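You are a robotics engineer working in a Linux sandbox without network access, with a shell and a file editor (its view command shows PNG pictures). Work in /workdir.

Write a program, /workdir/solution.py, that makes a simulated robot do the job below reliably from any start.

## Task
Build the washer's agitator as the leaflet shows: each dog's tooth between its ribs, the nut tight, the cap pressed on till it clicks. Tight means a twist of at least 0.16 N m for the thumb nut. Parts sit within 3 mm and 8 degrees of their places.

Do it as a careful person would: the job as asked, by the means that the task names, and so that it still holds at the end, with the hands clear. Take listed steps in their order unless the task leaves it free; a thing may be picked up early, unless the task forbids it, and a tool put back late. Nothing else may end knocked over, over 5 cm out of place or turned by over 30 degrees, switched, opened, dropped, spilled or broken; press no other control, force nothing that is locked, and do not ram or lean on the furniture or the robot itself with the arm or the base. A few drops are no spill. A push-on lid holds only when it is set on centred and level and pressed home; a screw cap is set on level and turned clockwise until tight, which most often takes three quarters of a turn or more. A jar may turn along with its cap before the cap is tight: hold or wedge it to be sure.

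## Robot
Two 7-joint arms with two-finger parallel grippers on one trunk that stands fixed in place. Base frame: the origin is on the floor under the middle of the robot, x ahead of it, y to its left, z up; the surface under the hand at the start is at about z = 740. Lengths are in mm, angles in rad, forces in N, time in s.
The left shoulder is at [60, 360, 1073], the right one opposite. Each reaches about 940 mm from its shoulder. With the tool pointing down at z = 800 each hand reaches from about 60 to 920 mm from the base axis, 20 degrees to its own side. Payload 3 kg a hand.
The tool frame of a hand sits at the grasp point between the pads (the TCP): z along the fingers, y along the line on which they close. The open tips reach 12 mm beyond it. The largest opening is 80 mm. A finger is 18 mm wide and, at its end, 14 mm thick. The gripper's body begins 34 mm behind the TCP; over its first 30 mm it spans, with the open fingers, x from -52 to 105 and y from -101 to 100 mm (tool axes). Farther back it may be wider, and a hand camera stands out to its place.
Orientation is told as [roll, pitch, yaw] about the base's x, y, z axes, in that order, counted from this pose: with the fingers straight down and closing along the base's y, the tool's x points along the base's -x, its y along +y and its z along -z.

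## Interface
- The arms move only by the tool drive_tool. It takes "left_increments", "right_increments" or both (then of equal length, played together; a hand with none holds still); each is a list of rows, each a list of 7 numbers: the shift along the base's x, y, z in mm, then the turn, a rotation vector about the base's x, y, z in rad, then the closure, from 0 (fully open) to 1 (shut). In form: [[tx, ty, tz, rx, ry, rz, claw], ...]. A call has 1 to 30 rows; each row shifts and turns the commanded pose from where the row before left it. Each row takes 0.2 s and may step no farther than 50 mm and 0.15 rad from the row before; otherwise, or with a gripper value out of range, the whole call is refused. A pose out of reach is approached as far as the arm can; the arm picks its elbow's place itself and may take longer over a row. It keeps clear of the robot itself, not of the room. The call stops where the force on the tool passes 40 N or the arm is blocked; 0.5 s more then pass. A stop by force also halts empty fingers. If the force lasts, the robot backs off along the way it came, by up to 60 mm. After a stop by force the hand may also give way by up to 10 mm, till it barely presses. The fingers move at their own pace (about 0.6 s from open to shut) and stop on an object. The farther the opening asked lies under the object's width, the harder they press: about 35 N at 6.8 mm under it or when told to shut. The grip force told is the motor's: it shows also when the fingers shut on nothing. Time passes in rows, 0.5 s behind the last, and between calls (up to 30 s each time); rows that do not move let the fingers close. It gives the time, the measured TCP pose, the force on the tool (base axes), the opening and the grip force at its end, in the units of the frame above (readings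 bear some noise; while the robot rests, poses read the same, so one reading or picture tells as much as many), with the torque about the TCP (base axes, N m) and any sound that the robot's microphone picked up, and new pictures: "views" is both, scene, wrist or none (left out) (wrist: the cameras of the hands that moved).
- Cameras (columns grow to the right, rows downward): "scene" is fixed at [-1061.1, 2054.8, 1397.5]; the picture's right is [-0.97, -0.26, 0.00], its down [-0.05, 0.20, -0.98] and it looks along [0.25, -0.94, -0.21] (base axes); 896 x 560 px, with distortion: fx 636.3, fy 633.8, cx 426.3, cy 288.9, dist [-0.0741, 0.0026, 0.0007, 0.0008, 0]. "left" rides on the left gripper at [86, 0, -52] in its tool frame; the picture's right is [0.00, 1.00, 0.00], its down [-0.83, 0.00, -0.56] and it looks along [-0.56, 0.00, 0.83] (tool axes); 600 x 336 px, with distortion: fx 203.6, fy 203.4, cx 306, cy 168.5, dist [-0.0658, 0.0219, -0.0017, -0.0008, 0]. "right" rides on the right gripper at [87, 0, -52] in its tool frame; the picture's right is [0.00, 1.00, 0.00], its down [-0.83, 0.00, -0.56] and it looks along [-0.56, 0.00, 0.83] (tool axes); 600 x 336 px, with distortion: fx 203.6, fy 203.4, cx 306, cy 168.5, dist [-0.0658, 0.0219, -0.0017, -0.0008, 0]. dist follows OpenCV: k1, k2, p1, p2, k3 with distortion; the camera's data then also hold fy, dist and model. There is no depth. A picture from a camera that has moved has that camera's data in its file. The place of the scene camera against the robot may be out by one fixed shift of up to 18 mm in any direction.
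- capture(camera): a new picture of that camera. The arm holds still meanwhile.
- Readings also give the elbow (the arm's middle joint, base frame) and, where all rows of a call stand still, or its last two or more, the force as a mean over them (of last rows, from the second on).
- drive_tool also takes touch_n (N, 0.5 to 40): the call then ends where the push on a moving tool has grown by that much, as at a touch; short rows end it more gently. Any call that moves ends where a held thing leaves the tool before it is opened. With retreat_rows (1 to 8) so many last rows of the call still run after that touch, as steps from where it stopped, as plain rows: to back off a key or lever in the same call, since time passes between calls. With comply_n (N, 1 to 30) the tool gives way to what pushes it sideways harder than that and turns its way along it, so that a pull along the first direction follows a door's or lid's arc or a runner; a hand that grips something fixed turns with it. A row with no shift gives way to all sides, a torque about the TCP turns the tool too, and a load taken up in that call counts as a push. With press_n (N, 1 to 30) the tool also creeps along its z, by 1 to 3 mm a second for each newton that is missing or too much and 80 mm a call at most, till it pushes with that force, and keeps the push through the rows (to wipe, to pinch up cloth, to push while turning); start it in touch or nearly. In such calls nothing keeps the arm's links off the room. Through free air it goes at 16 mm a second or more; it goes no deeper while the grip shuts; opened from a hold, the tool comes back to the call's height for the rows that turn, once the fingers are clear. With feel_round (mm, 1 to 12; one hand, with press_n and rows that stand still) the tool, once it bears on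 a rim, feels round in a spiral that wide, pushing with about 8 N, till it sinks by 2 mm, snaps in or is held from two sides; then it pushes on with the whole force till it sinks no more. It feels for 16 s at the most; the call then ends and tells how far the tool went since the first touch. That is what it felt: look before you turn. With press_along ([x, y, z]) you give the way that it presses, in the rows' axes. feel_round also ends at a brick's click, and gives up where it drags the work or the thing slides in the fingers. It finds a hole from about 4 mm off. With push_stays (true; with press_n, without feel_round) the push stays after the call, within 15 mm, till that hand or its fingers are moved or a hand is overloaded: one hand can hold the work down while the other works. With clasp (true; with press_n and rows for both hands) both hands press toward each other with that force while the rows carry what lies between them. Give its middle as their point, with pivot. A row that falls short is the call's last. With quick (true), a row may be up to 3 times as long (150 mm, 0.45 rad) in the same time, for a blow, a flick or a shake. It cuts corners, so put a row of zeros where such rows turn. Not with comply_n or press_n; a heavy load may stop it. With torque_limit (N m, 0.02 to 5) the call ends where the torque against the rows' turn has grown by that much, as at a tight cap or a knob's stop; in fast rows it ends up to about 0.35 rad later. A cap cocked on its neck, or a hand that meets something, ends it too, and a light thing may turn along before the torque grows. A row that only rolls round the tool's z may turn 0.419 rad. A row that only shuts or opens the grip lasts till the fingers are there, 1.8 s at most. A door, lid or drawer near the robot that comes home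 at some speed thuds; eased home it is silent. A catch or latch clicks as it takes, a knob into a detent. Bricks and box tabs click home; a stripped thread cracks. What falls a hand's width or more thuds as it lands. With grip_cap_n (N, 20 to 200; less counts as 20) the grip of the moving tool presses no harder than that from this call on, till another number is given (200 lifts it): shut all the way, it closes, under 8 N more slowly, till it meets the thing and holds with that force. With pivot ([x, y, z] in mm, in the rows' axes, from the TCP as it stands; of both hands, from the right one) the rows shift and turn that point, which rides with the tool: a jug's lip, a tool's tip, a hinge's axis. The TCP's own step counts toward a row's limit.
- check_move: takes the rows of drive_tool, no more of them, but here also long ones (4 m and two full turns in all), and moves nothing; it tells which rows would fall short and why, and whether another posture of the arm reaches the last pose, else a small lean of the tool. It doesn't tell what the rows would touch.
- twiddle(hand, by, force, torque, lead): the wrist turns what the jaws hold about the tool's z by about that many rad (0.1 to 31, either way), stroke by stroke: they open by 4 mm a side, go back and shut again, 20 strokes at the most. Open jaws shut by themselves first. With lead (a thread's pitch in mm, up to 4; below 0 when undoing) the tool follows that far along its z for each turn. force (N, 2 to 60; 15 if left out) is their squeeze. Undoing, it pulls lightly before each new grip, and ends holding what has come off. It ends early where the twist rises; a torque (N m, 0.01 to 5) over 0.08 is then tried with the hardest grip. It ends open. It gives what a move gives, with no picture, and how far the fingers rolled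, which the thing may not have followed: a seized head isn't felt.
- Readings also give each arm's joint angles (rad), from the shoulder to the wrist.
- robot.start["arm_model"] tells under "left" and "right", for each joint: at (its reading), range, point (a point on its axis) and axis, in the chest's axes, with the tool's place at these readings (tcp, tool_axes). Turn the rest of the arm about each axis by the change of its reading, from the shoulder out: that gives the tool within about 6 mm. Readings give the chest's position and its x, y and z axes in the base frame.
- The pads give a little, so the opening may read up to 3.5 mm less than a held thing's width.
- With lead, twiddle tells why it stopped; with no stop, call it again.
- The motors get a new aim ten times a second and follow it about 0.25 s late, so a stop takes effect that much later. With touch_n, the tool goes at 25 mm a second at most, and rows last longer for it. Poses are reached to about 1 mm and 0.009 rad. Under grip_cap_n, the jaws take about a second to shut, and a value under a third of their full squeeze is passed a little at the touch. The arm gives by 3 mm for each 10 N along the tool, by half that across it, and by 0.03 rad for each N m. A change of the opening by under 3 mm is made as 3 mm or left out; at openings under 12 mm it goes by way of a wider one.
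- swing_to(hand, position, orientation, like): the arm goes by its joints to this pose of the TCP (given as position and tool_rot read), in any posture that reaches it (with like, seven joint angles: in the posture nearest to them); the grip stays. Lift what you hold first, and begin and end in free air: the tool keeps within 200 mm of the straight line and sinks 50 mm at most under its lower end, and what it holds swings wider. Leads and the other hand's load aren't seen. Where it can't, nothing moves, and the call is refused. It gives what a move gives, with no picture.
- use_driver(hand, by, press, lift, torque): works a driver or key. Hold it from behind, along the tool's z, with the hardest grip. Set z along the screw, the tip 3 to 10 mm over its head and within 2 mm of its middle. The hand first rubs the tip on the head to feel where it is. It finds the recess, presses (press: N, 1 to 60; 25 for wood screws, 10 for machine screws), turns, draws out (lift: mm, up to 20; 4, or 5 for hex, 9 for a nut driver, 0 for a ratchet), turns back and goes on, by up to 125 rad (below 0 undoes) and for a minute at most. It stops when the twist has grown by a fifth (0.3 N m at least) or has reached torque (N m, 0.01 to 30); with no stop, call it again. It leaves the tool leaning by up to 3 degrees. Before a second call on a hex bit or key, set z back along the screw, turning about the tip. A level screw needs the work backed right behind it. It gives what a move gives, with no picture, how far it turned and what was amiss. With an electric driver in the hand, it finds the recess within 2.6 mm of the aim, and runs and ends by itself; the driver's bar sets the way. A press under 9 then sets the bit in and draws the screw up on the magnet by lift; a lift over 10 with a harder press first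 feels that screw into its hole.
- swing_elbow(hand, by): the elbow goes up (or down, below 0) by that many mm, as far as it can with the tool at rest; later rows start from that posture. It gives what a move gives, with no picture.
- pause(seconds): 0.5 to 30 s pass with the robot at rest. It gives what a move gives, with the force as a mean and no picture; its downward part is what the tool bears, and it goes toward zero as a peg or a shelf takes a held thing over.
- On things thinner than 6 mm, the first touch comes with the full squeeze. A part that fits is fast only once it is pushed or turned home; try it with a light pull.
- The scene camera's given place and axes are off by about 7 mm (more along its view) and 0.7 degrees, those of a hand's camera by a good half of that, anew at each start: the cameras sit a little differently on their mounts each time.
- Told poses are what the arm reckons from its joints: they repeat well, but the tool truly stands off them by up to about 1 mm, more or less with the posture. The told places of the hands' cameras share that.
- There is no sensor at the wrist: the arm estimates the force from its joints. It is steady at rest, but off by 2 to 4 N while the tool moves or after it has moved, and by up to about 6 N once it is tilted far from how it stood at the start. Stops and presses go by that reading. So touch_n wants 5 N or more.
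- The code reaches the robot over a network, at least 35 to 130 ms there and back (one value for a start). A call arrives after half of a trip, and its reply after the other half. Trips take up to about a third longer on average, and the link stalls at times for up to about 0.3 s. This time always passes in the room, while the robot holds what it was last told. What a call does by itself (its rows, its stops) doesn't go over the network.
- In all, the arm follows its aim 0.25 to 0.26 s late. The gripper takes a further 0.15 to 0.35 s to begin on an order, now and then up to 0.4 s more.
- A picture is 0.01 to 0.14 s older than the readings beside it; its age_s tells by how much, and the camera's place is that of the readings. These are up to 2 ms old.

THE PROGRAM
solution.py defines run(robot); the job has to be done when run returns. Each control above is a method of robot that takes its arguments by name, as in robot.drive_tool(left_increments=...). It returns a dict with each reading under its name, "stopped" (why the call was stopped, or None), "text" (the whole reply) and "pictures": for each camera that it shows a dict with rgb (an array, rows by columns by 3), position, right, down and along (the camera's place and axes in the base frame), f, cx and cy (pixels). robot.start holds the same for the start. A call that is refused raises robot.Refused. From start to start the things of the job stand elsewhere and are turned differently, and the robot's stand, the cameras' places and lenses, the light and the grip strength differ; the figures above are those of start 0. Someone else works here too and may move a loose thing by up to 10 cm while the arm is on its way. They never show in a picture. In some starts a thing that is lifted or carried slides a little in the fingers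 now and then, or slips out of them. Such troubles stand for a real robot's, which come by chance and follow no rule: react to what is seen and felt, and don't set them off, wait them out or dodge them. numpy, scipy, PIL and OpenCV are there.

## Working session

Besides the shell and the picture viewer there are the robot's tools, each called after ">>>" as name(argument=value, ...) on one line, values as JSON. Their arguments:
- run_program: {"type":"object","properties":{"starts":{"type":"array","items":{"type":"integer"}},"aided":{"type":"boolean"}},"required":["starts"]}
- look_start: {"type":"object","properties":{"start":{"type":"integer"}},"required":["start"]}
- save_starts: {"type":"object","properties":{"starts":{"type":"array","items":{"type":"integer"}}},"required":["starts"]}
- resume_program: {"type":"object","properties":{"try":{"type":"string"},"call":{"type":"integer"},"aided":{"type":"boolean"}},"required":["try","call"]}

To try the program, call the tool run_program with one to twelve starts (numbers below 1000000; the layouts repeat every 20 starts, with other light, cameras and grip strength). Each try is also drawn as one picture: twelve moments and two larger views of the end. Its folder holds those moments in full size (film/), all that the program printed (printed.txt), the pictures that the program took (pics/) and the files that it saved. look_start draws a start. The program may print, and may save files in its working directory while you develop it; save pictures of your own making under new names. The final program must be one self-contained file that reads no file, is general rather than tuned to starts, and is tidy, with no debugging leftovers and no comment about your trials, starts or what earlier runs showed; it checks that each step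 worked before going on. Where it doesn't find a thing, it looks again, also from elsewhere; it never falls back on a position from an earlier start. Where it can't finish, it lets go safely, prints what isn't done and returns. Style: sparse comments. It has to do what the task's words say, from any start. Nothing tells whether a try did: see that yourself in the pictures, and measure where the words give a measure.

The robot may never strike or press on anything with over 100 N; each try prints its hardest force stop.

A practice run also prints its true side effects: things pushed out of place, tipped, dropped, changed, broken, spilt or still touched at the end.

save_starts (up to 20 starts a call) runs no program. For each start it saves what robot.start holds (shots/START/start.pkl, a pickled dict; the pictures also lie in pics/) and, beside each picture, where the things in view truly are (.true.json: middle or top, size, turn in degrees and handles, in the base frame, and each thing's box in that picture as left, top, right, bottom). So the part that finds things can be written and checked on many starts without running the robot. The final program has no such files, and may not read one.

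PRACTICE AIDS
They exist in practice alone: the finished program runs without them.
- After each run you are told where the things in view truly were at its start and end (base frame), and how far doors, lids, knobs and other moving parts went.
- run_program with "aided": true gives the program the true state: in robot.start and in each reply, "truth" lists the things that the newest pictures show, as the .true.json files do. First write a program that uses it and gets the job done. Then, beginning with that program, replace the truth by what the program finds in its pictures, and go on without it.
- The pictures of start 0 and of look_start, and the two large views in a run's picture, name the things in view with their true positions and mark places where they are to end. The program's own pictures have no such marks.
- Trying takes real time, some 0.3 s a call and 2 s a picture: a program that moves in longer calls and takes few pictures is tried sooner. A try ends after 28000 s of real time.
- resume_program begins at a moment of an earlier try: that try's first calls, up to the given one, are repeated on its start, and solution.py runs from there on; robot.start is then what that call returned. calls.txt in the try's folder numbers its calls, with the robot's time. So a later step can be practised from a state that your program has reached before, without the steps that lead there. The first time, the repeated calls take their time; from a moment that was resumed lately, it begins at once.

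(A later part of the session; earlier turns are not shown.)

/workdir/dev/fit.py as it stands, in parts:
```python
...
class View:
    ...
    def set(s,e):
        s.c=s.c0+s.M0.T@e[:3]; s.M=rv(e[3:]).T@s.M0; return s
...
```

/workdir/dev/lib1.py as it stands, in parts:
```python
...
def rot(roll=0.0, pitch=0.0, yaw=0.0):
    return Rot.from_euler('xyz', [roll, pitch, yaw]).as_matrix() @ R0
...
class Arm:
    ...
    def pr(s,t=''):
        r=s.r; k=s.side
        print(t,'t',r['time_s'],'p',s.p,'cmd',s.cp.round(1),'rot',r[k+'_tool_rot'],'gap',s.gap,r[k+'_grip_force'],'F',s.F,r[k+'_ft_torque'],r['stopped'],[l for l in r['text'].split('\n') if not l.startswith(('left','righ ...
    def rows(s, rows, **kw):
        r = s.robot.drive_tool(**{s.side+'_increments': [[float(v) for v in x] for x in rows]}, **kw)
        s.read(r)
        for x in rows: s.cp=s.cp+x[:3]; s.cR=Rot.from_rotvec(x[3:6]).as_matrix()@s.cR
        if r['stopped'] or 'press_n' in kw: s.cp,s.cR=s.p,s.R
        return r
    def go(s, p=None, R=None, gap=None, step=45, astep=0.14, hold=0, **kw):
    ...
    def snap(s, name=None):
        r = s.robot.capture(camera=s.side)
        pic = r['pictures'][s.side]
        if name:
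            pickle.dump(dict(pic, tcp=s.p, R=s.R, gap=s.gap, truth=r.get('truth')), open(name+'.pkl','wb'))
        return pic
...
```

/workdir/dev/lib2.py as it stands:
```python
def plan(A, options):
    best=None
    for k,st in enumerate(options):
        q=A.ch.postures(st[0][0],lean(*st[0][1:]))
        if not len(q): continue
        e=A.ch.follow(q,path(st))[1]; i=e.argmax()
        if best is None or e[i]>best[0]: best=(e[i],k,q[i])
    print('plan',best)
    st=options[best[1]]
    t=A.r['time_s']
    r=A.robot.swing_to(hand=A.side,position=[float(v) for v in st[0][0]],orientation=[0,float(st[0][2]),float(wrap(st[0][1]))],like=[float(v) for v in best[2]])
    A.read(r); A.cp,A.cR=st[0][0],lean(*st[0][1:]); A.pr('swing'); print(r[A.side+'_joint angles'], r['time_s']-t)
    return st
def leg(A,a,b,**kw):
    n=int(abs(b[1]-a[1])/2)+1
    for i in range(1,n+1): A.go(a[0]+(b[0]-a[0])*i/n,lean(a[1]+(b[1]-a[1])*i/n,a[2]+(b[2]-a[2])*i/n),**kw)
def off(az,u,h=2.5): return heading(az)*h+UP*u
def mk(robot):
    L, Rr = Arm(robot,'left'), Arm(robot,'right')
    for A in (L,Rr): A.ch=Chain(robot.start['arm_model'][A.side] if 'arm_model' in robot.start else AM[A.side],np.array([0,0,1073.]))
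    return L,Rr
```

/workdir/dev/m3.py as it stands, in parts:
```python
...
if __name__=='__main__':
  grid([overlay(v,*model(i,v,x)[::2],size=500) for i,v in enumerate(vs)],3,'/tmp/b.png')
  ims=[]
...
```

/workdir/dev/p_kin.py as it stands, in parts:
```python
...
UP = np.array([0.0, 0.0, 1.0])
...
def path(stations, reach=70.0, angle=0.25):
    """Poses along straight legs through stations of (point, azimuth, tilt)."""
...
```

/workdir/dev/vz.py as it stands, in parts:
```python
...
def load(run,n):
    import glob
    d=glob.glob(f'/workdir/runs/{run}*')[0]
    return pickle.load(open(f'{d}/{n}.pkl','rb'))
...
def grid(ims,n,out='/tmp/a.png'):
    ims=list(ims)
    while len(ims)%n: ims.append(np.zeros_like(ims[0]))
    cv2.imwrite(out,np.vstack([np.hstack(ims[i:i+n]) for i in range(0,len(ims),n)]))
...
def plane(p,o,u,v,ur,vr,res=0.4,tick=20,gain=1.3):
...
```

View /tmp/a.png

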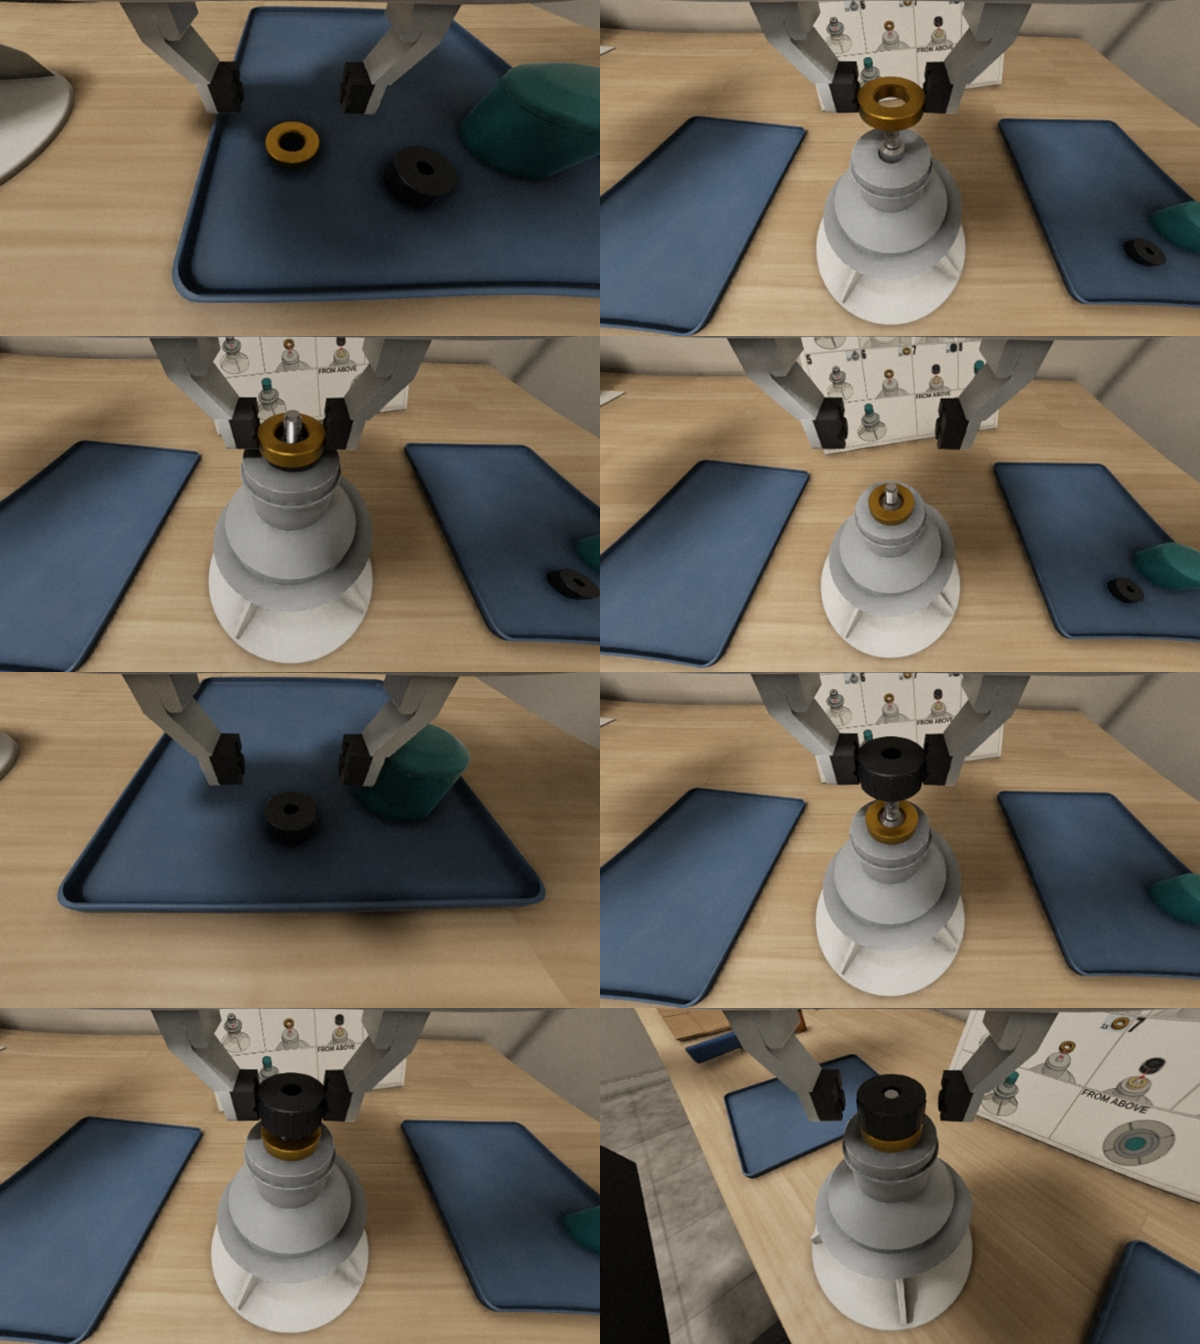

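```bash
cd /workdir/dev; cat > e10.py <<'E'
def tr(r):
    return [(t['name'][-4:],t['centre'],t['yaw']) for t in r['truth'] if t['name'] in('thumb nut','agitator base','agitator cap')] if isinstance(r['truth'],list) else r['truth']
def run(robot):
    L,Rr=mk(robot)
    B=np.array([448.2,19.3,740]); 
    Rr.go(gap=0,hold=3); Rr.pr('shut')
    for i in range(14):
        r=Rr.rows([[0,0,0,0,0,-0.02,1]]+[[0,0,0,0,0,0,1]]*2,views='wrist' if i%3==1 else 'none'); print(i,r['right_tool_rot'],r['right_ft_torque'],r['stopped'],tr(r) if i%3==1 else '', [l for l in r['text'].split('\n') if not l.startswith(('left','right','chest','time'))])
    Rr.go(gap=46,hold=3); Rr.pr('open')
    Rr.go(B+UP*280); 
    A=np.array([452.0,-387,744]); 
    Rr.go(A+UP*280,rot());Rr.go(A+UP*150,gap=74,hold=1); Rr.snap('cap_high')
    Rr.go(A+UP*75,hold=1); Rr.snap('cap_pre'); Rr.pr('pre')
    Rr.go(A+UP*32,step=10,touch_n=8,hold=2); Rr.pr('down')
    Rr.go(gap=0,hold=2); Rr.pr('shut'); Rr.snap('cap_grip')
    Rr.go(A+UP*260,hold=3); Rr.pr('up')
    Rr.go(B+UP*250,hold=3); Rr.pr('over'); Rr.snap('cap_over')
    Rr.go(B+UP*190,step=3,touch_n=6); Rr.pr('down3'); Rr.snap('cap_3')
    for i in range(10):
        Rr.go(Rr.cp-UP*1.5,hold=2); Rr.pr('press')
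        if Rr.F[2]>36: break
    Rr.snap('cap_4')
    Rr.go(gap=72,hold=2); Rr.pr('open')
    Rr.go(B+UP*280,step=25); Rr.snap('cap_after')
E
cat lib1.py p_kin.py am.py lib2.py e10.py > ../solution.py
```

```text
(no output)
```

>>> resume_program(try="012_start0", call=146, aided=true)

```text
start 0: the program ran to its end; ended at 432 s after 44 calls; force stops 0; side effects: none; picture: runs/013_start0/film.png
truly, at the start (base frame, mm): agitator base middle [448.0, 19.0, 841.0], turned 100.0 degrees; thrust ring middle [583.0, 252.0, 748.0], turned -98.0 degrees; ratchet cam middle [589.0, 357.0, 753.0], turned -98.0 degrees; ratchet dog middle [424.0, 367.0, 753.0], turned -88.0 degrees; ratchet dog middle [413.0, 291.0, 753.0], turned -113.0 degrees; ratchet dog middle [493.0, 355.0, 753.0], turned -106.0 degrees; ratchet dog middle [482.0, 284.0, 753.0], turned -78.0 degrees; spiral auger middle [581.0, -317.0, 796.0], turned -89.0 degrees; agitator cap middle [452.0, -387.0, 767.0], turned -89.0 degrees; blue auger tray middle [521.0, -318.0, 746.0], turned -89.0 degrees; blue ratchet tray middle [508.0, 323.0, 746.0], turned -98.0 degrees; agitator leaflet middle [843.0, -16.0, 873.0], turned -75.0 degrees
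truly, at the end (base frame, mm): agitator base middle [448.0, 19.0, 841.0], turned 100.0 degrees; spiral auger middle [448.0, 20.0, 868.0], turned -89.0 degrees; agitator cap middle [448.0, 20.0, 935.0], turned -89.0 degrees; blue ratchet tray middle [508.0, 323.0, 746.0], turned -98.0 degrees; agitator leaflet middle [843.0, -16.0, 873.0], turned -75.0 degrees; blue tape gun middle [511.0, 694.0, 769.0], turned 10.0 degrees; blue auger tray middle [521.0, -318.0, 746.0], turned -89.0 degrees
86.5  775.9] cmd [ 452. -387.  776.] rot [0.002, -0.002, 0.005] gap 56.4 35.1 F [-0.2  1.5 -0.5] [-0.04, -0.02, 0.2] None []
up t 408.9 p [ 451.8 -386.2 1004.1] cmd [ 452. -387. 1004.] rot [0.002, 0.0, 0.005] gap 56.4 34.7 F [ 1.9  0.  -1.9] [0.08, 0.25, 0.06] None []
over t 412.0 p [448.3  19.3 990.3] cmd [448.2  19.3 990. ] rot [0.002, -0.002, 0.005] gap 56.4 34.9 F [ 1.  -0.8  0.9] [0.13, 0.18, 0.04] None []
down3 t 416.2 p [448.1  19.  945.4] cmd [448.1  19.  945.4] rot [0.0, -0.002, 0.005] gap 56.4 35.1 F [-0.1 -0.6  0.5] [0.19, -0.2, 0.09] stopped in row 17 (right hand): the force on the tool changed by as much as was asked; the commanded pose now lies on the row's line, as far along as the tool got ["stopped in row 17 (right hand): the force on the tool changed by as much as was asked; the commanded pose now lies on the row's line, as far along as the tool got"]
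press t 417.4 p [448.3  19.2 945.3] cmd [448.1  19.  943.9] rot [0.0, -0.002, 0.005] gap 56.4 35.0 F [-0.7 -1.3  4.7] [0.18, -0.21, 0.09] None []
press t 418.6 p [448.5  19.4 945.2] cmd [448.1  19.  942.4] rot [0.002, -0.002, 0.005] gap 56.4 35.1 F [-0.8 -1.3  6.6] [0.14, -0.18, 0.08] None []
press t 419.7 p [448.5  19.7 945.2] cmd [448.1  19.  940.9] rot [0.0, -0.002, 0.005] gap 56.4 34.8 F [-1.5 -2.   9.1] [0.12, -0.18, 0.1] None []
press t 420.9 p [448.4  19.5 944.3] cmd [448.1  19.  939.4] rot [0.0, -0.002, 0.005] gap 56.4 35.2 F [-2.4 -3.2 11.5] [0.2, -0.16, 0.17] None ['heard: snap']
press t 422.1 p [448.4  19.5 944.3] cmd [448.1  19.  937.9] rot [0.0, -0.002, 0.005] gap 56.4 35.0 F [-3.1 -3.7 13.9] [0.18, -0.18, 0.16] None []
press t 423.2 p [448.5  19.5 944.2] cmd [448.1  19.  936.4] rot [0.0, -0.003, 0.005] gap 56.4 34.5 F [-4.3 -5.1 18. ] [0.2, -0.18, 0.18] None []
press t 424.4 p [448.5  19.6 944.2] cmd [448.1  19.  934.9] rot [0.0, -0.005, 0.005] gap 56.4 34.7 F [-5.  -5.6 20.1] [0.16, -0.18, 0.17] None []
press t 425.6 p [448.9  19.6 943.5] cmd [448.1  19.  933.4] rot [0.002, -0.007, 0.005] gap 56.4 34.5 F [-5.3 -6.5 23.8] [0.19, -0.18, 0.09] None []
press t 426.7 p [448.9  19.6 943.4] cmd [448.1  19.  931.9] rot [0.003, -0.009, 0.005] gap 56.4 35.1 F [-4.  -6.4 26.3] [0.18, -0.19, 0.11] None []
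press t 427.9 p [449.   19.6 943.2] cmd [448.1  19.  930.4] rot [0.004, -0.01, 0.006] gap 56.4 34.8 F [-4.6 -7.4 28.1] [0.21, -0.17, 0.11] None []
open t 430.4 p [448.9  19.6 943.2] cmd [448.1  19.  930.4] rot [0.004, -0.01, 0.004] gap 72.5 0.1 F [0.4 0.3 0.2] [0.21, -0.01, 0.0] None []
```

```bash
cd /workdir; cut -c1-300 runs/013_start0/printed.txt
```

```text
shut t 377.3 p [448.3  19.3 943.7] cmd [448.3  19.3 943.7] rot [0.002, 0.011, 0.837] gap 29.4 34.4 F [2.4 1.2 1.3] [-0.21, 0.31, 0.25] None []
0 [0.002, 0.01, 0.828] [-0.04, 0.27, 0.33] None  []
1 [0.002, 0.009, 0.806] [-0.18, 0.01, 0.44] None [('base', [448.0, 19.0, 841.0], 100.0), (' nut', [448.0, 19.0, 936.0], -89.0), (' cap', [452.0, -387.0, 767.0], -89.0)] []
2 [0.002, 0.009, 0.793] [0.1, -0.02, 0.53] None  []
3 [0.002, 0.009, 0.779] [0.2, -0.02, 0.47] None  []
4 [0.002, 0.009, 0.759] [0.27, -0.05, 0.64] None [('base', [448.0, 19.0, 841.0], 100.0), (' nut', [448.0, 19.0, 936.0], -89.0), (' cap', [452.0, -387.0, 767.0], -89.0)] []
5 [0.002, 0.007, 0.74] [0.35, -0.17, 0.61] None  []
6 [0.001, 0.007, 0.721] [0.22, -0.06, 0.63] None  []
7 [0.002, 0.007, 0.693] [0.46, -0.19, 0.57] None [('base', [448.0, 19.0, 841.0], 100.0), (' nut', [448.0, 19.0, 936.0], -89.0), (' cap', [452.0, -387.0, 767.0], -89.0)] []
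8 [0.002, 0.011, 0.672] [0.13, 0.23, 0.46] None  []
9 [0.0, 0.011, 0.658] [0.1, 0.03, 0.45] None  []
10 [0.0, 0.01, 0.632] [0.15, -0.16, 0.45] None [('base', [448.0, 19.0, 841.0], 100.0), (' nut', [448.0, 19.0, 936.0], -89.0), (' cap', [452.0, -387.0, 767.0], -89.0)] []
11 [0.0, 0.012, 0.611] [0.56, 0.04, 0.46] None  []
12 [0.0, 0.012, 0.593] [0.28, 0.25, 0.51] None  []
13 [0.0, 0.012, 0.572] [0.34, 0.15, 0.56] None [('base', [448.0, 19.0, 841.0], 100.0), (' nut', [448.0, 19.0, 936.0], -89.0), (' cap', [452.0, -387.0, 767.0], -89.0)] []
open t 395.4 p [448.7  19.4 943.8] cmd [448.3  19.3 943.7] rot [0.0, 0.012, 0.562] gap 46.0 0.0 F [ 1.6 -0.6  1.3] [0.35, 0.18, 0.26] None []
pre t 401.9 p [ 452.3 -387.   818.9] cmd [ 452. -387.  819.] rot [0.002, 0.0, 0.005] gap 74.1 0.1 F [ 1.6 -0.6  1.4] [0.14, 0.32, 0.24] None []
down t 404.6 p [ 452.1 -386.5  775.8] cmd [ 452. -387.  776.] rot [0.002, -0.002, 0.005] gap 74.1 0.1 F [-0.2  1.3 -0.7] [0.02, -0.03, 0.2] None []
shut t 406.4 p [ 452.1 -386.5  775.9] cmd [ 452. -387.  776.] rot [0.002, -0.002, 0.005] gap 56.4 35.1 F [-0.2  1.5 -0.5] [-0.04, -0.02, 0.2] None []
up t 408.9 p [ 451.8 -386.2 1004.1] cmd [ 452. -387. 1004.] rot [0.002, 0.0, 0.005] gap 56.4 34.7 F [ 1.9  0.  -1.9] [0.08, 0.25, 0.06] None []
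over t 412.0 p [448.3  19.3 990.3] cmd [448.2  19.3 990. ] rot [0.002, -0.002, 0.005] gap 56.4 34.9 F [ 1.  -0.8  0.9] [0.13, 0.18, 0.04] None []
down3 t 416.2 p [448.1  19.  945.4] cmd [448.1  19.  945.4] rot [0.0, -0.002, 0.005] gap 56.4 35.1 F [-0.1 -0.6  0.5] [0.19, -0.2, 0.09] stopped in row 17 (right hand): the force on the tool changed by as much as was asked; the commanded pose now lies on the row's line, as far along as the tool got 
press t 417.4 p [448.3  19.2 945.3] cmd [448.1  19.  943.9] rot [0.0, -0.002, 0.005] gap 56.4 35.0 F [-0.7 -1.3  4.7] [0.18, -0.21, 0.09] None []
press t 418.6 p [448.5  19.4 945.2] cmd [448.1  19.  942.4] rot [0.002, -0.002, 0.005] gap 56.4 35.1 F [-0.8 -1.3  6.6] [0.14, -0.18, 0.08] None []
press t 419.7 p [448.5  19.7 945.2] cmd [448.1  19.  940.9] rot [0.0, -0.002, 0.005] gap 56.4 34.8 F [-1.5 -2.   9.1] [0.12, -0.18, 0.1] None []
press t 420.9 p [448.4  19.5 944.3] cmd [448.1  19.  939.4] rot [0.0, -0.002, 0.005] gap 56.4 35.2 F [-2.4 -3.2 11.5] [0.2, -0.16, 0.17] None ['heard: snap']
press t 422.1 p [448.4  19.5 944.3] cmd [448.1  19.  937.9] rot [0.0, -0.002, 0.005] gap 56.4 35.0 F [-3.1 -3.7 13.9] [0.18, -0.18, 0.16] None []
press t 423.2 p [448.5  19.5 944.2] cmd [448.1  19.  936.4] rot [0.0, -0.003, 0.005] gap 56.4 34.5 F [-4.3 -5.1 18. ] [0.2, -0.18, 0.18] None []
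press t 424.4 p [448.5  19.6 944.2] cmd [448.1  19.  934.9] rot [0.0, -0.005, 0.005] gap 56.4 34.7 F [-5.  -5.6 20.1] [0.16, -0.18, 0.17] None []
press t 425.6 p [448.9  19.6 943.5] cmd [448.1  19.  933.4] rot [0.002, -0.007, 0.005] gap 56.4 34.5 F [-5.3 -6.5 23.8] [0.19, -0.18, 0.09] None []
press t 426.7 p [448.9  19.6 943.4] cmd [448.1  19.  931.9] rot [0.003, -0.009, 0.005] gap 56.4 35.1 F [-4.  -6.4 26.3] [0.18, -0.19, 0.11] None []
press t 427.9 p [449.   19.6 943.2] cmd [448.1  19.  930.4] rot [0.004, -0.01, 0.006] gap 56.4 34.8 F [-4.6 -7.4 28.1] [0.21, -0.17, 0.11] None []
open t 430.4 p [448.9  19.6 943.2] cmd [448.1  19.  930.4] rot [0.004, -0.01, 0.004] gap 72.5 0.1 F [0.4 0.3 0.2] [0.21, -0.01, 0.0] None []
```

```bash
cd /workdir; cat > /tmp/v.py <<'E'
import sys; sys.path.insert(0,'/workdir/dev')
from vz import *
ims=[];sc=[]
for s in range(20):
    d=pickle.load(open(f'/workdir/shots/{s}/start.pkl','rb'))
    for c in ('left','right'):
        im=cv2.resize(cv2.rotate(d['pictures'][c]['rgb'][...,::-1],cv2.ROTATE_180),(320,180),interpolation=cv2.INTER_AREA); cv2.putText(im,str(s),(3,15),0,0.5,(0,255,0)); ims.append(im)
    im=cv2.resize(d['pictures']['scene']['rgb'][...,::-1],(400,250),interpolation=cv2.INTER_AREA); cv2.putText(im,str(s),(3,15),0,0.5,(0,255,0)); sc.append(im)
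grid(ims,6); grid(sc,4,'/tmp/b.png')
E
python /tmp/v.py
```

```text
(no output)
```

View /tmp/a.png

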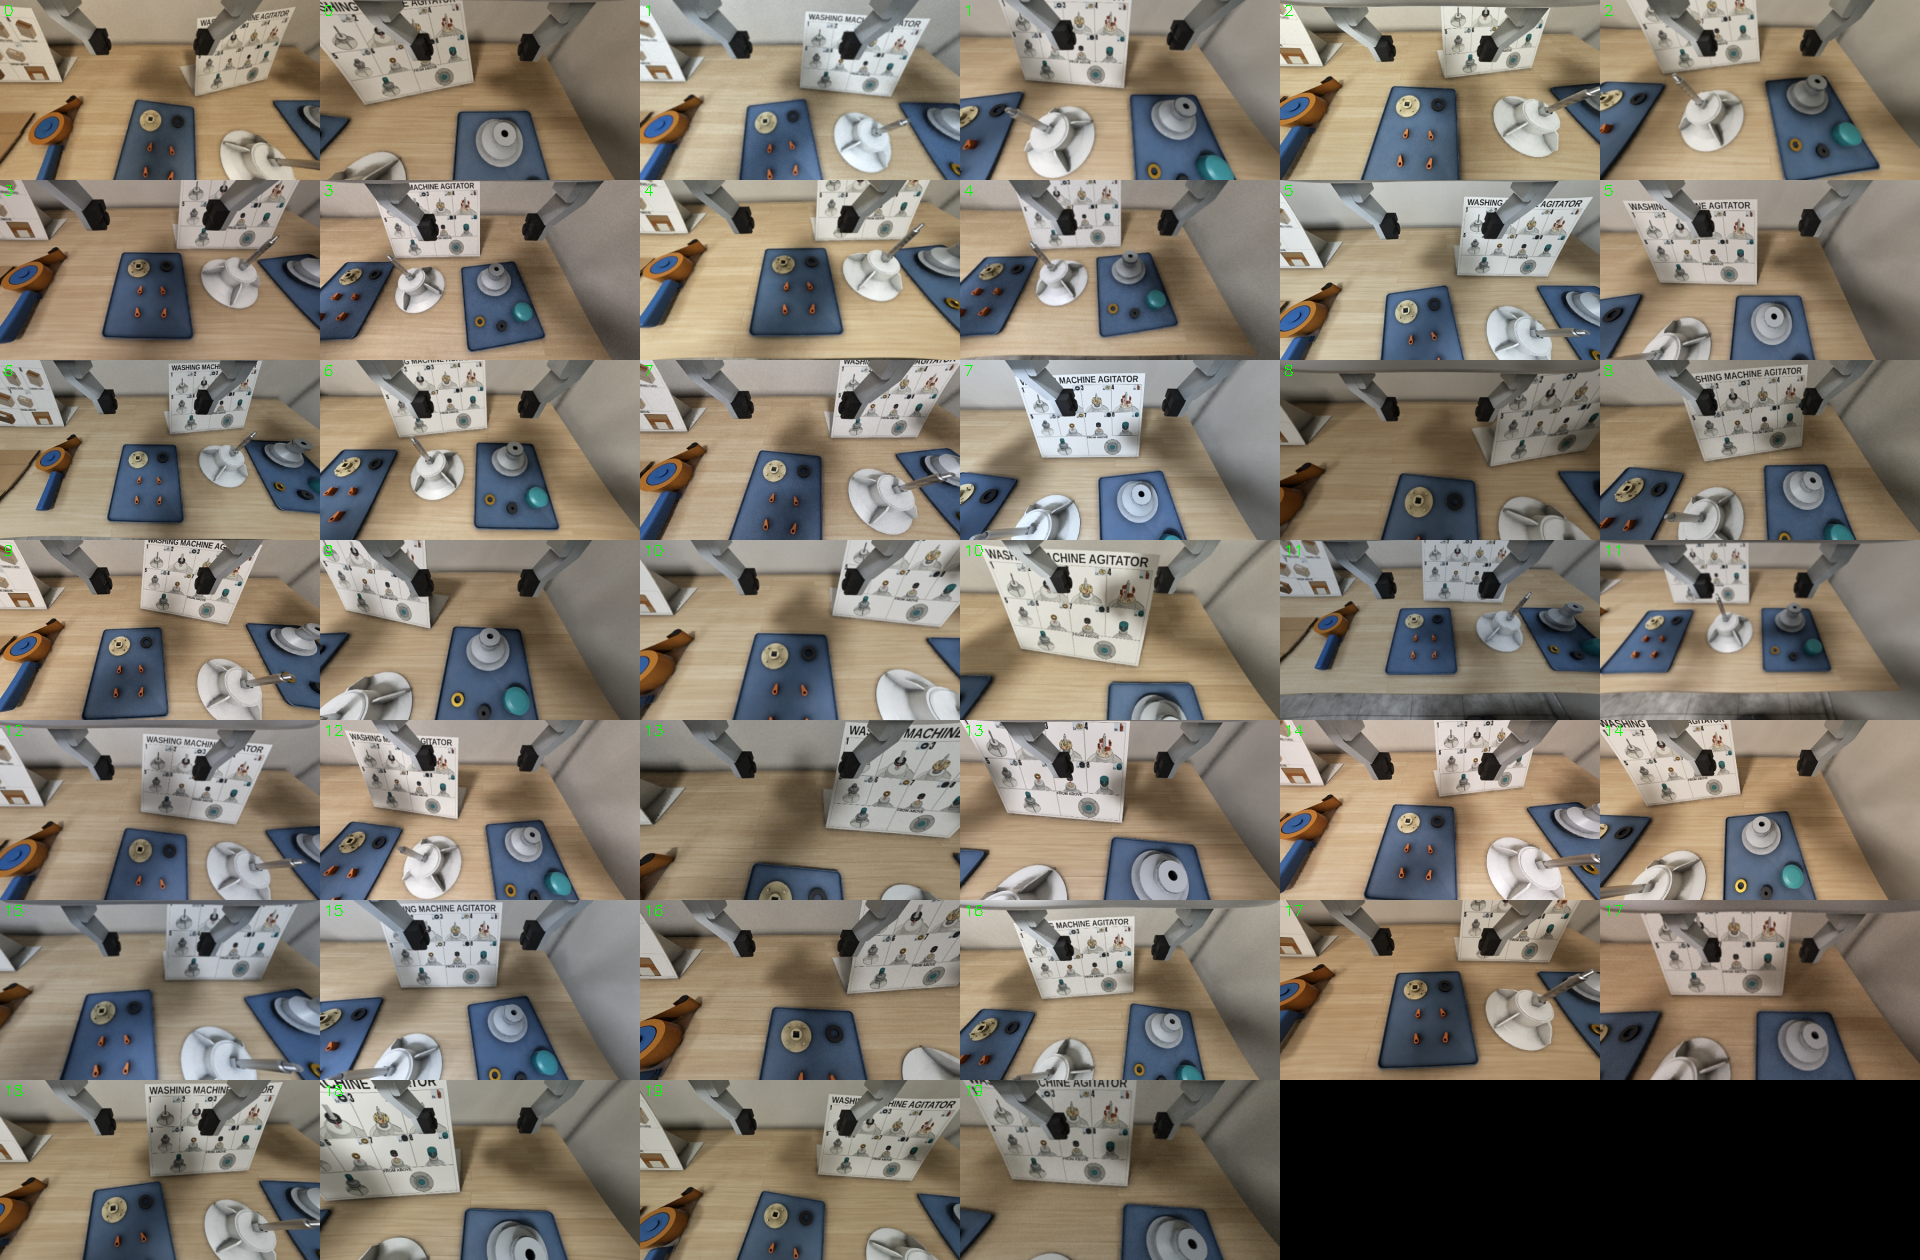

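View /tmp/b.png

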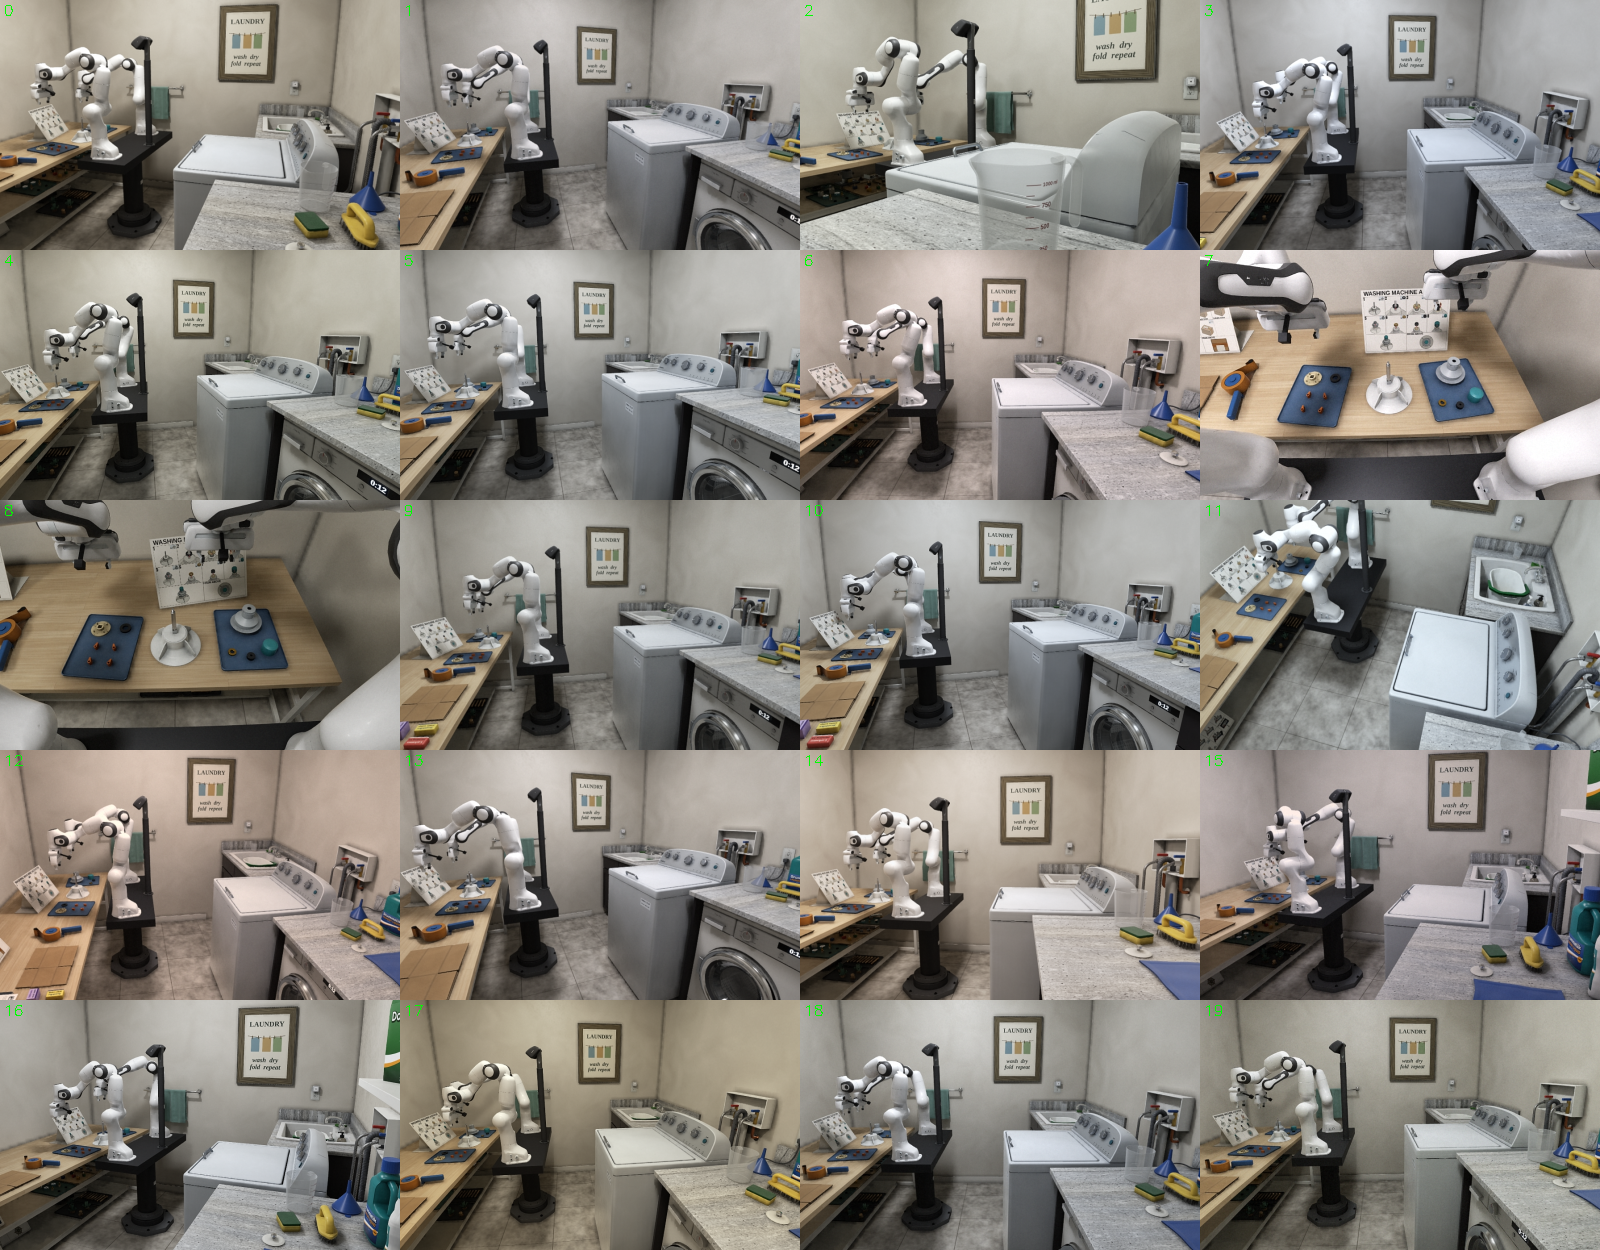

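```bash
cd /workdir/dev; cat > /tmp/c.py <<'E'
import sys; sys.path.insert(0,'/workdir/dev')
import pickle,numpy as np,json
from lib1 import rot
np.set_printoptions(suppress=True,precision=3,linewidth=200)
for s in range(20):
    d=pickle.load(open(f'/workdir/shots/{s}/start.pkl','rb'))
    o=[]
    for c in ('left','right'):
        p=d['pictures'][c]; R=rot(*d[c+'_tool_rot']); t=np.array(d[c+'_position'])
        o.append(f"{(R.T@(np.array(p['position'])-t)).round(0)} {(R.T@np.array(p['along'])).round(2)} f{p['f']:.0f} c{p['cx']:.0f},{p['cy']:.0f} k{p['dist'][0]:.3f} {p['rgb'].shape[:2]}")
    th={}
    for c in ['left','right','scene']:
        for t in json.load(open(f'/workdir/shots/{s}/pics/000_{c}.true.json'))['things']: th[t['name']]=t
    l=th['agitator leaflet']; b=th['agitator base']
    print(s,*o,'leaf',l['centre'][:2],l['yaw'],l['size'],'base',b['centre'][:2],b['yaw'],'gun',th.get('blue tape gun',{}).get('centre'))
print(d.keys()); print(p.keys())
E
python /tmp/c.py
```

```text
0 [ 86.   1. -52.] [-0.56  0.    0.83] f204 c306,168 k-0.066 (336, 600) [ 87.  -0. -52.] [-0.56  0.    0.83] f204 c306,168 k-0.066 (336, 600) leaf [843.0, -16.0] -75.0 [420.0, 193.0, 265.0] base [448.0, 19.0] 100.0 gun None
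1 [ 87.  -1. -52.] [-0.56 -0.    0.83] f204 c306,168 k-0.066 (336, 600) [ 86.   0. -52.] [-0.56 -0.    0.83] f204 c306,168 k-0.066 (336, 600) leaf [819.0, -43.0] -96.0 [420.0, 193.0, 265.0] base [524.0, -48.0] 71.0 gun None
2 [ 88.   0. -51.] [-0.56  0.    0.83] f204 c306,168 k-0.066 (336, 600) [ 87.  -0. -52.] [-0.56  0.    0.83] f204 c306,168 k-0.066 (336, 600) leaf [831.0, 142.0] -81.0 [420.0, 193.0, 265.0] base [517.0, 76.0] 72.0 gun NoneTraceback (most recent call last):
  File "/tmp/c.py", line 14, in <module>
    l=th['agitator leaflet']; b=th['agitator base']
      ~~^^^^^^^^^^^^^^^^^^^^
KeyError: 'agitator leaflet'
```

```bash
cd /workdir/dev; sed -i "s/l=th\['agitator leaflet'\]; b=th\['agitator base'\]/N=dict(centre=[0,0],yaw=0,size=0); l=th.get('agitator leaflet',N); b=th.get('agitator base',N)/; s/,l\['size'\]//; s/ {p\['rgb'\].shape\[:2\]}//" /tmp/c.py; python /tmp/c.py | cut -c1-230
```

```text
0 [ 86.   1. -52.] [-0.56  0.    0.83] f204 c306,168 k-0.066 [ 87.  -0. -52.] [-0.56  0.    0.83] f204 c306,168 k-0.066 leaf [843.0, -16.0] -75.0 base [448.0, 19.0] 100.0 gun None
1 [ 87.  -1. -52.] [-0.56 -0.    0.83] f204 c306,168 k-0.066 [ 86.   0. -52.] [-0.56 -0.    0.83] f204 c306,168 k-0.066 leaf [819.0, -43.0] -96.0 base [524.0, -48.0] 71.0 gun None
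2 [ 88.   0. -51.] [-0.56  0.    0.83] f204 c306,168 k-0.066 [ 87.  -0. -52.] [-0.56  0.    0.83] f204 c306,168 k-0.066 leaf [831.0, 142.0] -81.0 base [517.0, 76.0] 72.0 gun None
3 [ 87.   0. -52.] [-0.56  0.    0.83] f204 c306,168 k-0.066 [ 86.   0. -52.] [-0.56  0.    0.83] f204 c306,168 k-0.066 leaf [0, 0] 0 base [601.0, 6.0] -152.0 gun None
4 [ 86.  -1. -52.] [-0.56  0.    0.83] f204 c306,168 k-0.066 [ 87.   0. -52.] [-0.56  0.    0.83] f204 c306,168 k-0.066 leaf [0, 0] 0 base [585.0, -55.0] -3.0 gun None
5 [ 86.   0. -52.] [-0.56 -0.    0.83] f204 c306,168 k-0.066 [ 86.  -0. -52.] [-0.56  0.    0.83] f204 c306,168 k-0.066 leaf [824.0, -56.0] -91.0 base [494.0, -22.0] -19.0 gun None
6 [ 87.  -0. -52.] [-0.56 -0.    0.83] f204 c306,168 k-0.066 [ 86.   0. -52.] [-0.56  0.    0.83] f204 c306,168 k-0.066 leaf [0, 0] 0 base [602.0, 46.0] 97.0 gun None
7 [ 86.  -1. -52.] [-0.56  0.    0.83] f204 c306,168 k-0.066 [ 87.   0. -52.] [-0.56  0.    0.83] f204 c306,168 k-0.066 leaf [786.0, -88.0] -89.0 base [435.0, 4.0] 96.0 gun None
8 [ 86.   0. -52.] [-0.56 -0.    0.83] f204 c306,168 k-0.066 [ 87.  -0. -52.] [-0.56 -0.    0.83] f204 c306,168 k-0.066 leaf [818.0, -76.0] -80.0 base [483.0, 38.0] -85.0 gun None
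9 [ 86.  -0. -52.] [-0.56 -0.    0.83] f204 c306,168 k-0.066 [ 86.   0. -52.] [-0.56 -0.    0.83] f204 c306,168 k-0.066 leaf [0, 0] 0 base [470.0, -101.0] -14.0 gun None
10 [ 86.   0. -53.] [-0.56 -0.    0.83] f204 c306,168 k-0.066 [ 87.  -0. -52.] [-0.56 -0.    0.83] f204 c306,168 k-0.066 leaf [787.0, -77.0] -98.0 base [407.0, -18.0] -106.0 gun None
11 [ 87.   1. -53.] [-0.56  0.    0.83] f204 c306,168 k-0.066 [ 86.  -0. -53.] [-0.56  0.    0.83] f204 c306,168 k-0.066 leaf [0, 0] 0 base [585.0, 84.0] -8.0 gun None
12 [ 87.  -1. -52.] [-0.56  0.    0.83] f204 c306,168 k-0.066 [ 86.   0. -52.] [-0.56  0.    0.83] f204 c306,168 k-0.066 leaf [764.0, 56.0] -99.0 base [462.0, -67.0] -102.0 gun None
13 [ 87.  -0. -52.] [-0.56 -0.    0.83] f204 c306,168 k-0.066 [ 86.   0. -52.] [-0.56 -0.    0.83] f204 c306,168 k-0.066 leaf [793.0, -86.0] -95.0 base [449.0, -56.0] 110.0 gun None
14 [ 87.   0. -52.] [-0.56 -0.    0.83] f204 c306,168 k-0.066 [ 86.  -0. -52.] [-0.56  0.    0.83] f204 c306,168 k-0.066 leaf [0, 0] 0 base [469.0, -60.0] 93.0 gun None
15 [ 87.  -0. -52.] [-0.56 -0.    0.83] f204 c306,168 k-0.066 [ 86.   1. -52.] [-0.56 -0.    0.83] f204 c306,168 k-0.066 leaf [773.0, -191.0] -89.0 base [383.0, -115.0] -10.0 gun None
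16 [ 86.  -0. -52.] [-0.56 -0.    0.83] f204 c306,168 k-0.066 [ 87.   0. -52.] [-0.56 -0.    0.83] f204 c306,168 k-0.066 leaf [768.0, 9.0] -85.0 base [388.0, 42.0] -41.0 gun [461.0, 744.0, 769.0]
17 [ 87.   0. -52.] [-0.56 -0.    0.83] f204 c306,168 k-0.066 [ 86.  -0. -52.] [-0.56 -0.    0.83] f204 c306,168 k-0.066 leaf [887.0, -69.0] -90.0 base [542.0, -21.0] 160.0 gun None
18 [ 87.  -1. -52.] [-0.56 -0.    0.83] f204 c306,168 k-0.066 [ 86.   1. -52.] [-0.56  0.    0.83] f204 c306,168 k-0.066 leaf [766.0, 50.0] -86.0 base [460.0, -20.0] 167.0 gun None
19 [ 86.  -0. -52.] [-0.56  0.    0.83] f204 c306,168 k-0.066 [ 87.   0. -52.] [-0.56  0.    0.83] f204 c306,168 k-0.066 leaf [844.0, -32.0] -94.0 base [449.0, -34.0] -172.0 gun None
dict_keys(['stopped', 'text', 'time_s', 'left_position', 'left_tool_rot', 'left_wrist_force', 'left_ft_torque', 'left_finger_gap', 'left_grip_force', 'left_joint angles', 'left_elbow', 'right_position', 'right_tool_rot', 'right_wr
dict_keys(['position', 'right', 'down', 'along', 'f', 'cx', 'cy', 'fy', 'dist', 'model', 'age_s', 'rgb'])
```

```bash
cd /workdir/dev; cat > /tmp/v.py <<'E'
import sys; sys.path.insert(0,'/workdir/dev')
from vz import *
from fit import *
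e=np.array([-3.67,-0.18,0.44,0.0075,-0.0038,-0.0013])
def cal(p):
    v=View(p).set(e); return dict(p,position=v.c,right=v.M[0],down=v.M[1],along=v.M[2])
p=cal(load('010','dog1_pre')); R=p['R']; print(p['gap'])
a=plane(p,p['tcp']+R[:,0]*9,R[:,1],-R[:,2],(-80,80),(-20,50),res=0.125,tick=10,gain=1.6)
p=cal(load('010','dog1_high')); R=p['R']; print(p['gap'])
b=plane(p,p['tcp']+R[:,0]*9,R[:,1],-R[:,2],(-80,80),(-20,50),res=0.125,tick=10,gain=1.6)
grid([a,b],1)
E
python /tmp/v.py
```

```text
42.1
24.2
```

View /tmp/a.png

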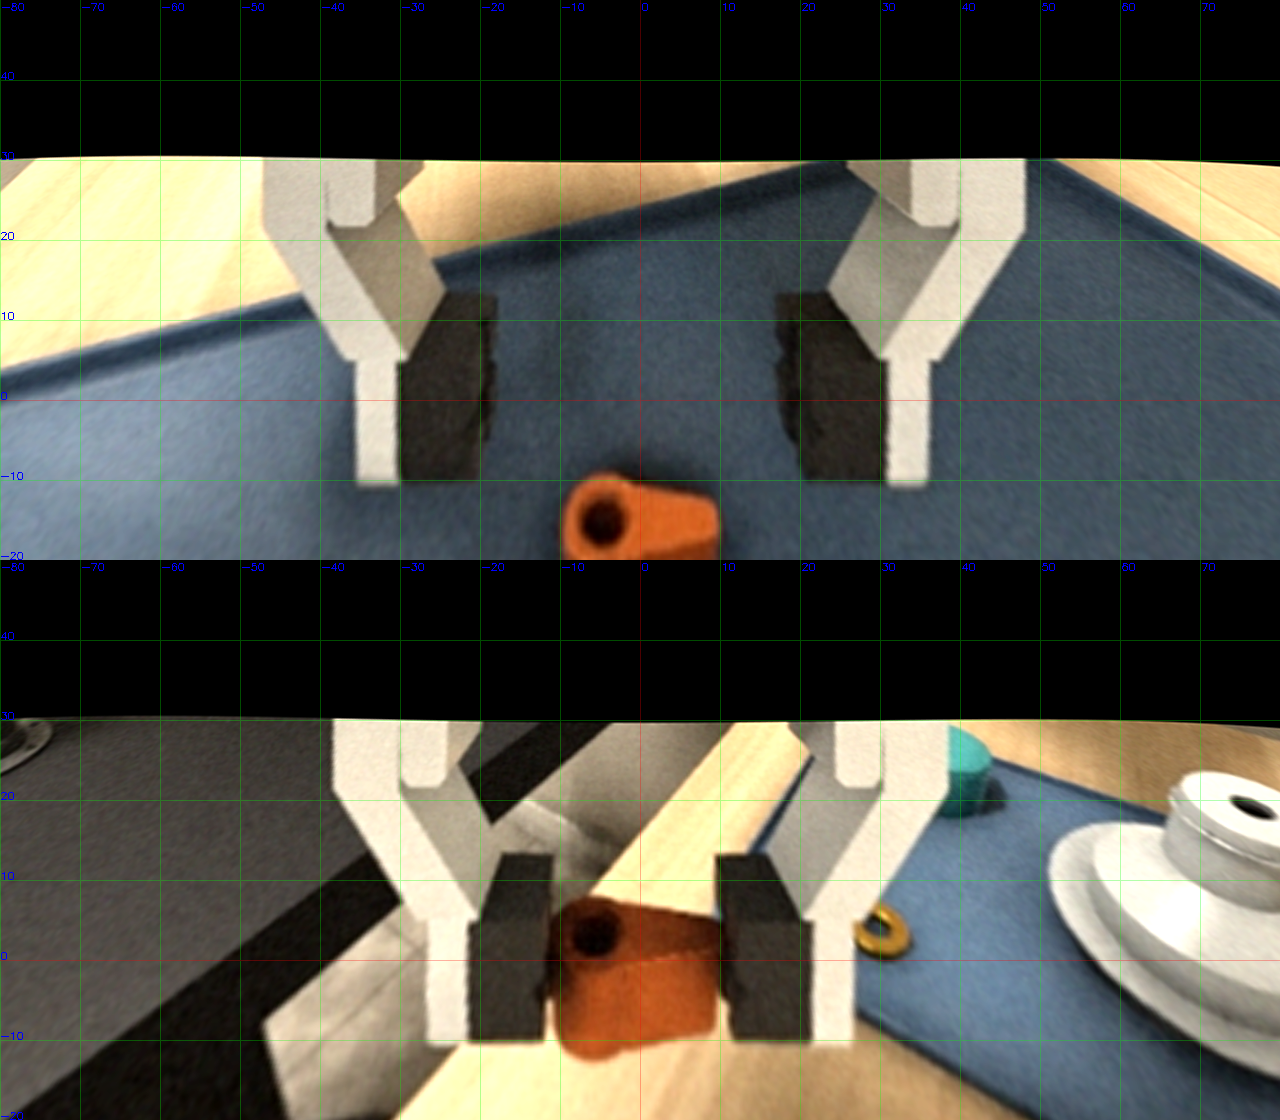

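```bash
cd /workdir/dev; cat > /tmp/v.py <<'E'
import sys; sys.path.insert(0,'/workdir/dev')
from vz import *
import json
ims=[]
for s,c in ((10,'right'),(16,'right'),(0,'left'),(8,'left')):
    d=pickle.load(open(f'/workdir/shots/{s}/start.pkl','rb')); p=d['pictures'][c]
    ims.append(cv2.resize(cv2.rotate(p['rgb'][...,::-1],cv2.ROTATE_180),None,fx=1.3,fy=1.3,interpolation=cv2.INTER_CUBIC))
for n in ('cap_pre','cap_over','cap_3','cap_after'):
    p=load('013',n); ims.append(cv2.resize(cv2.rotate(p['rgb'][...,::-1],cv2.ROTATE_180),None,fx=1.3,fy=1.3,interpolation=cv2.INTER_CUBIC))
grid(ims,2)
E
python /tmp/v.py
```

```text
(no output)
```

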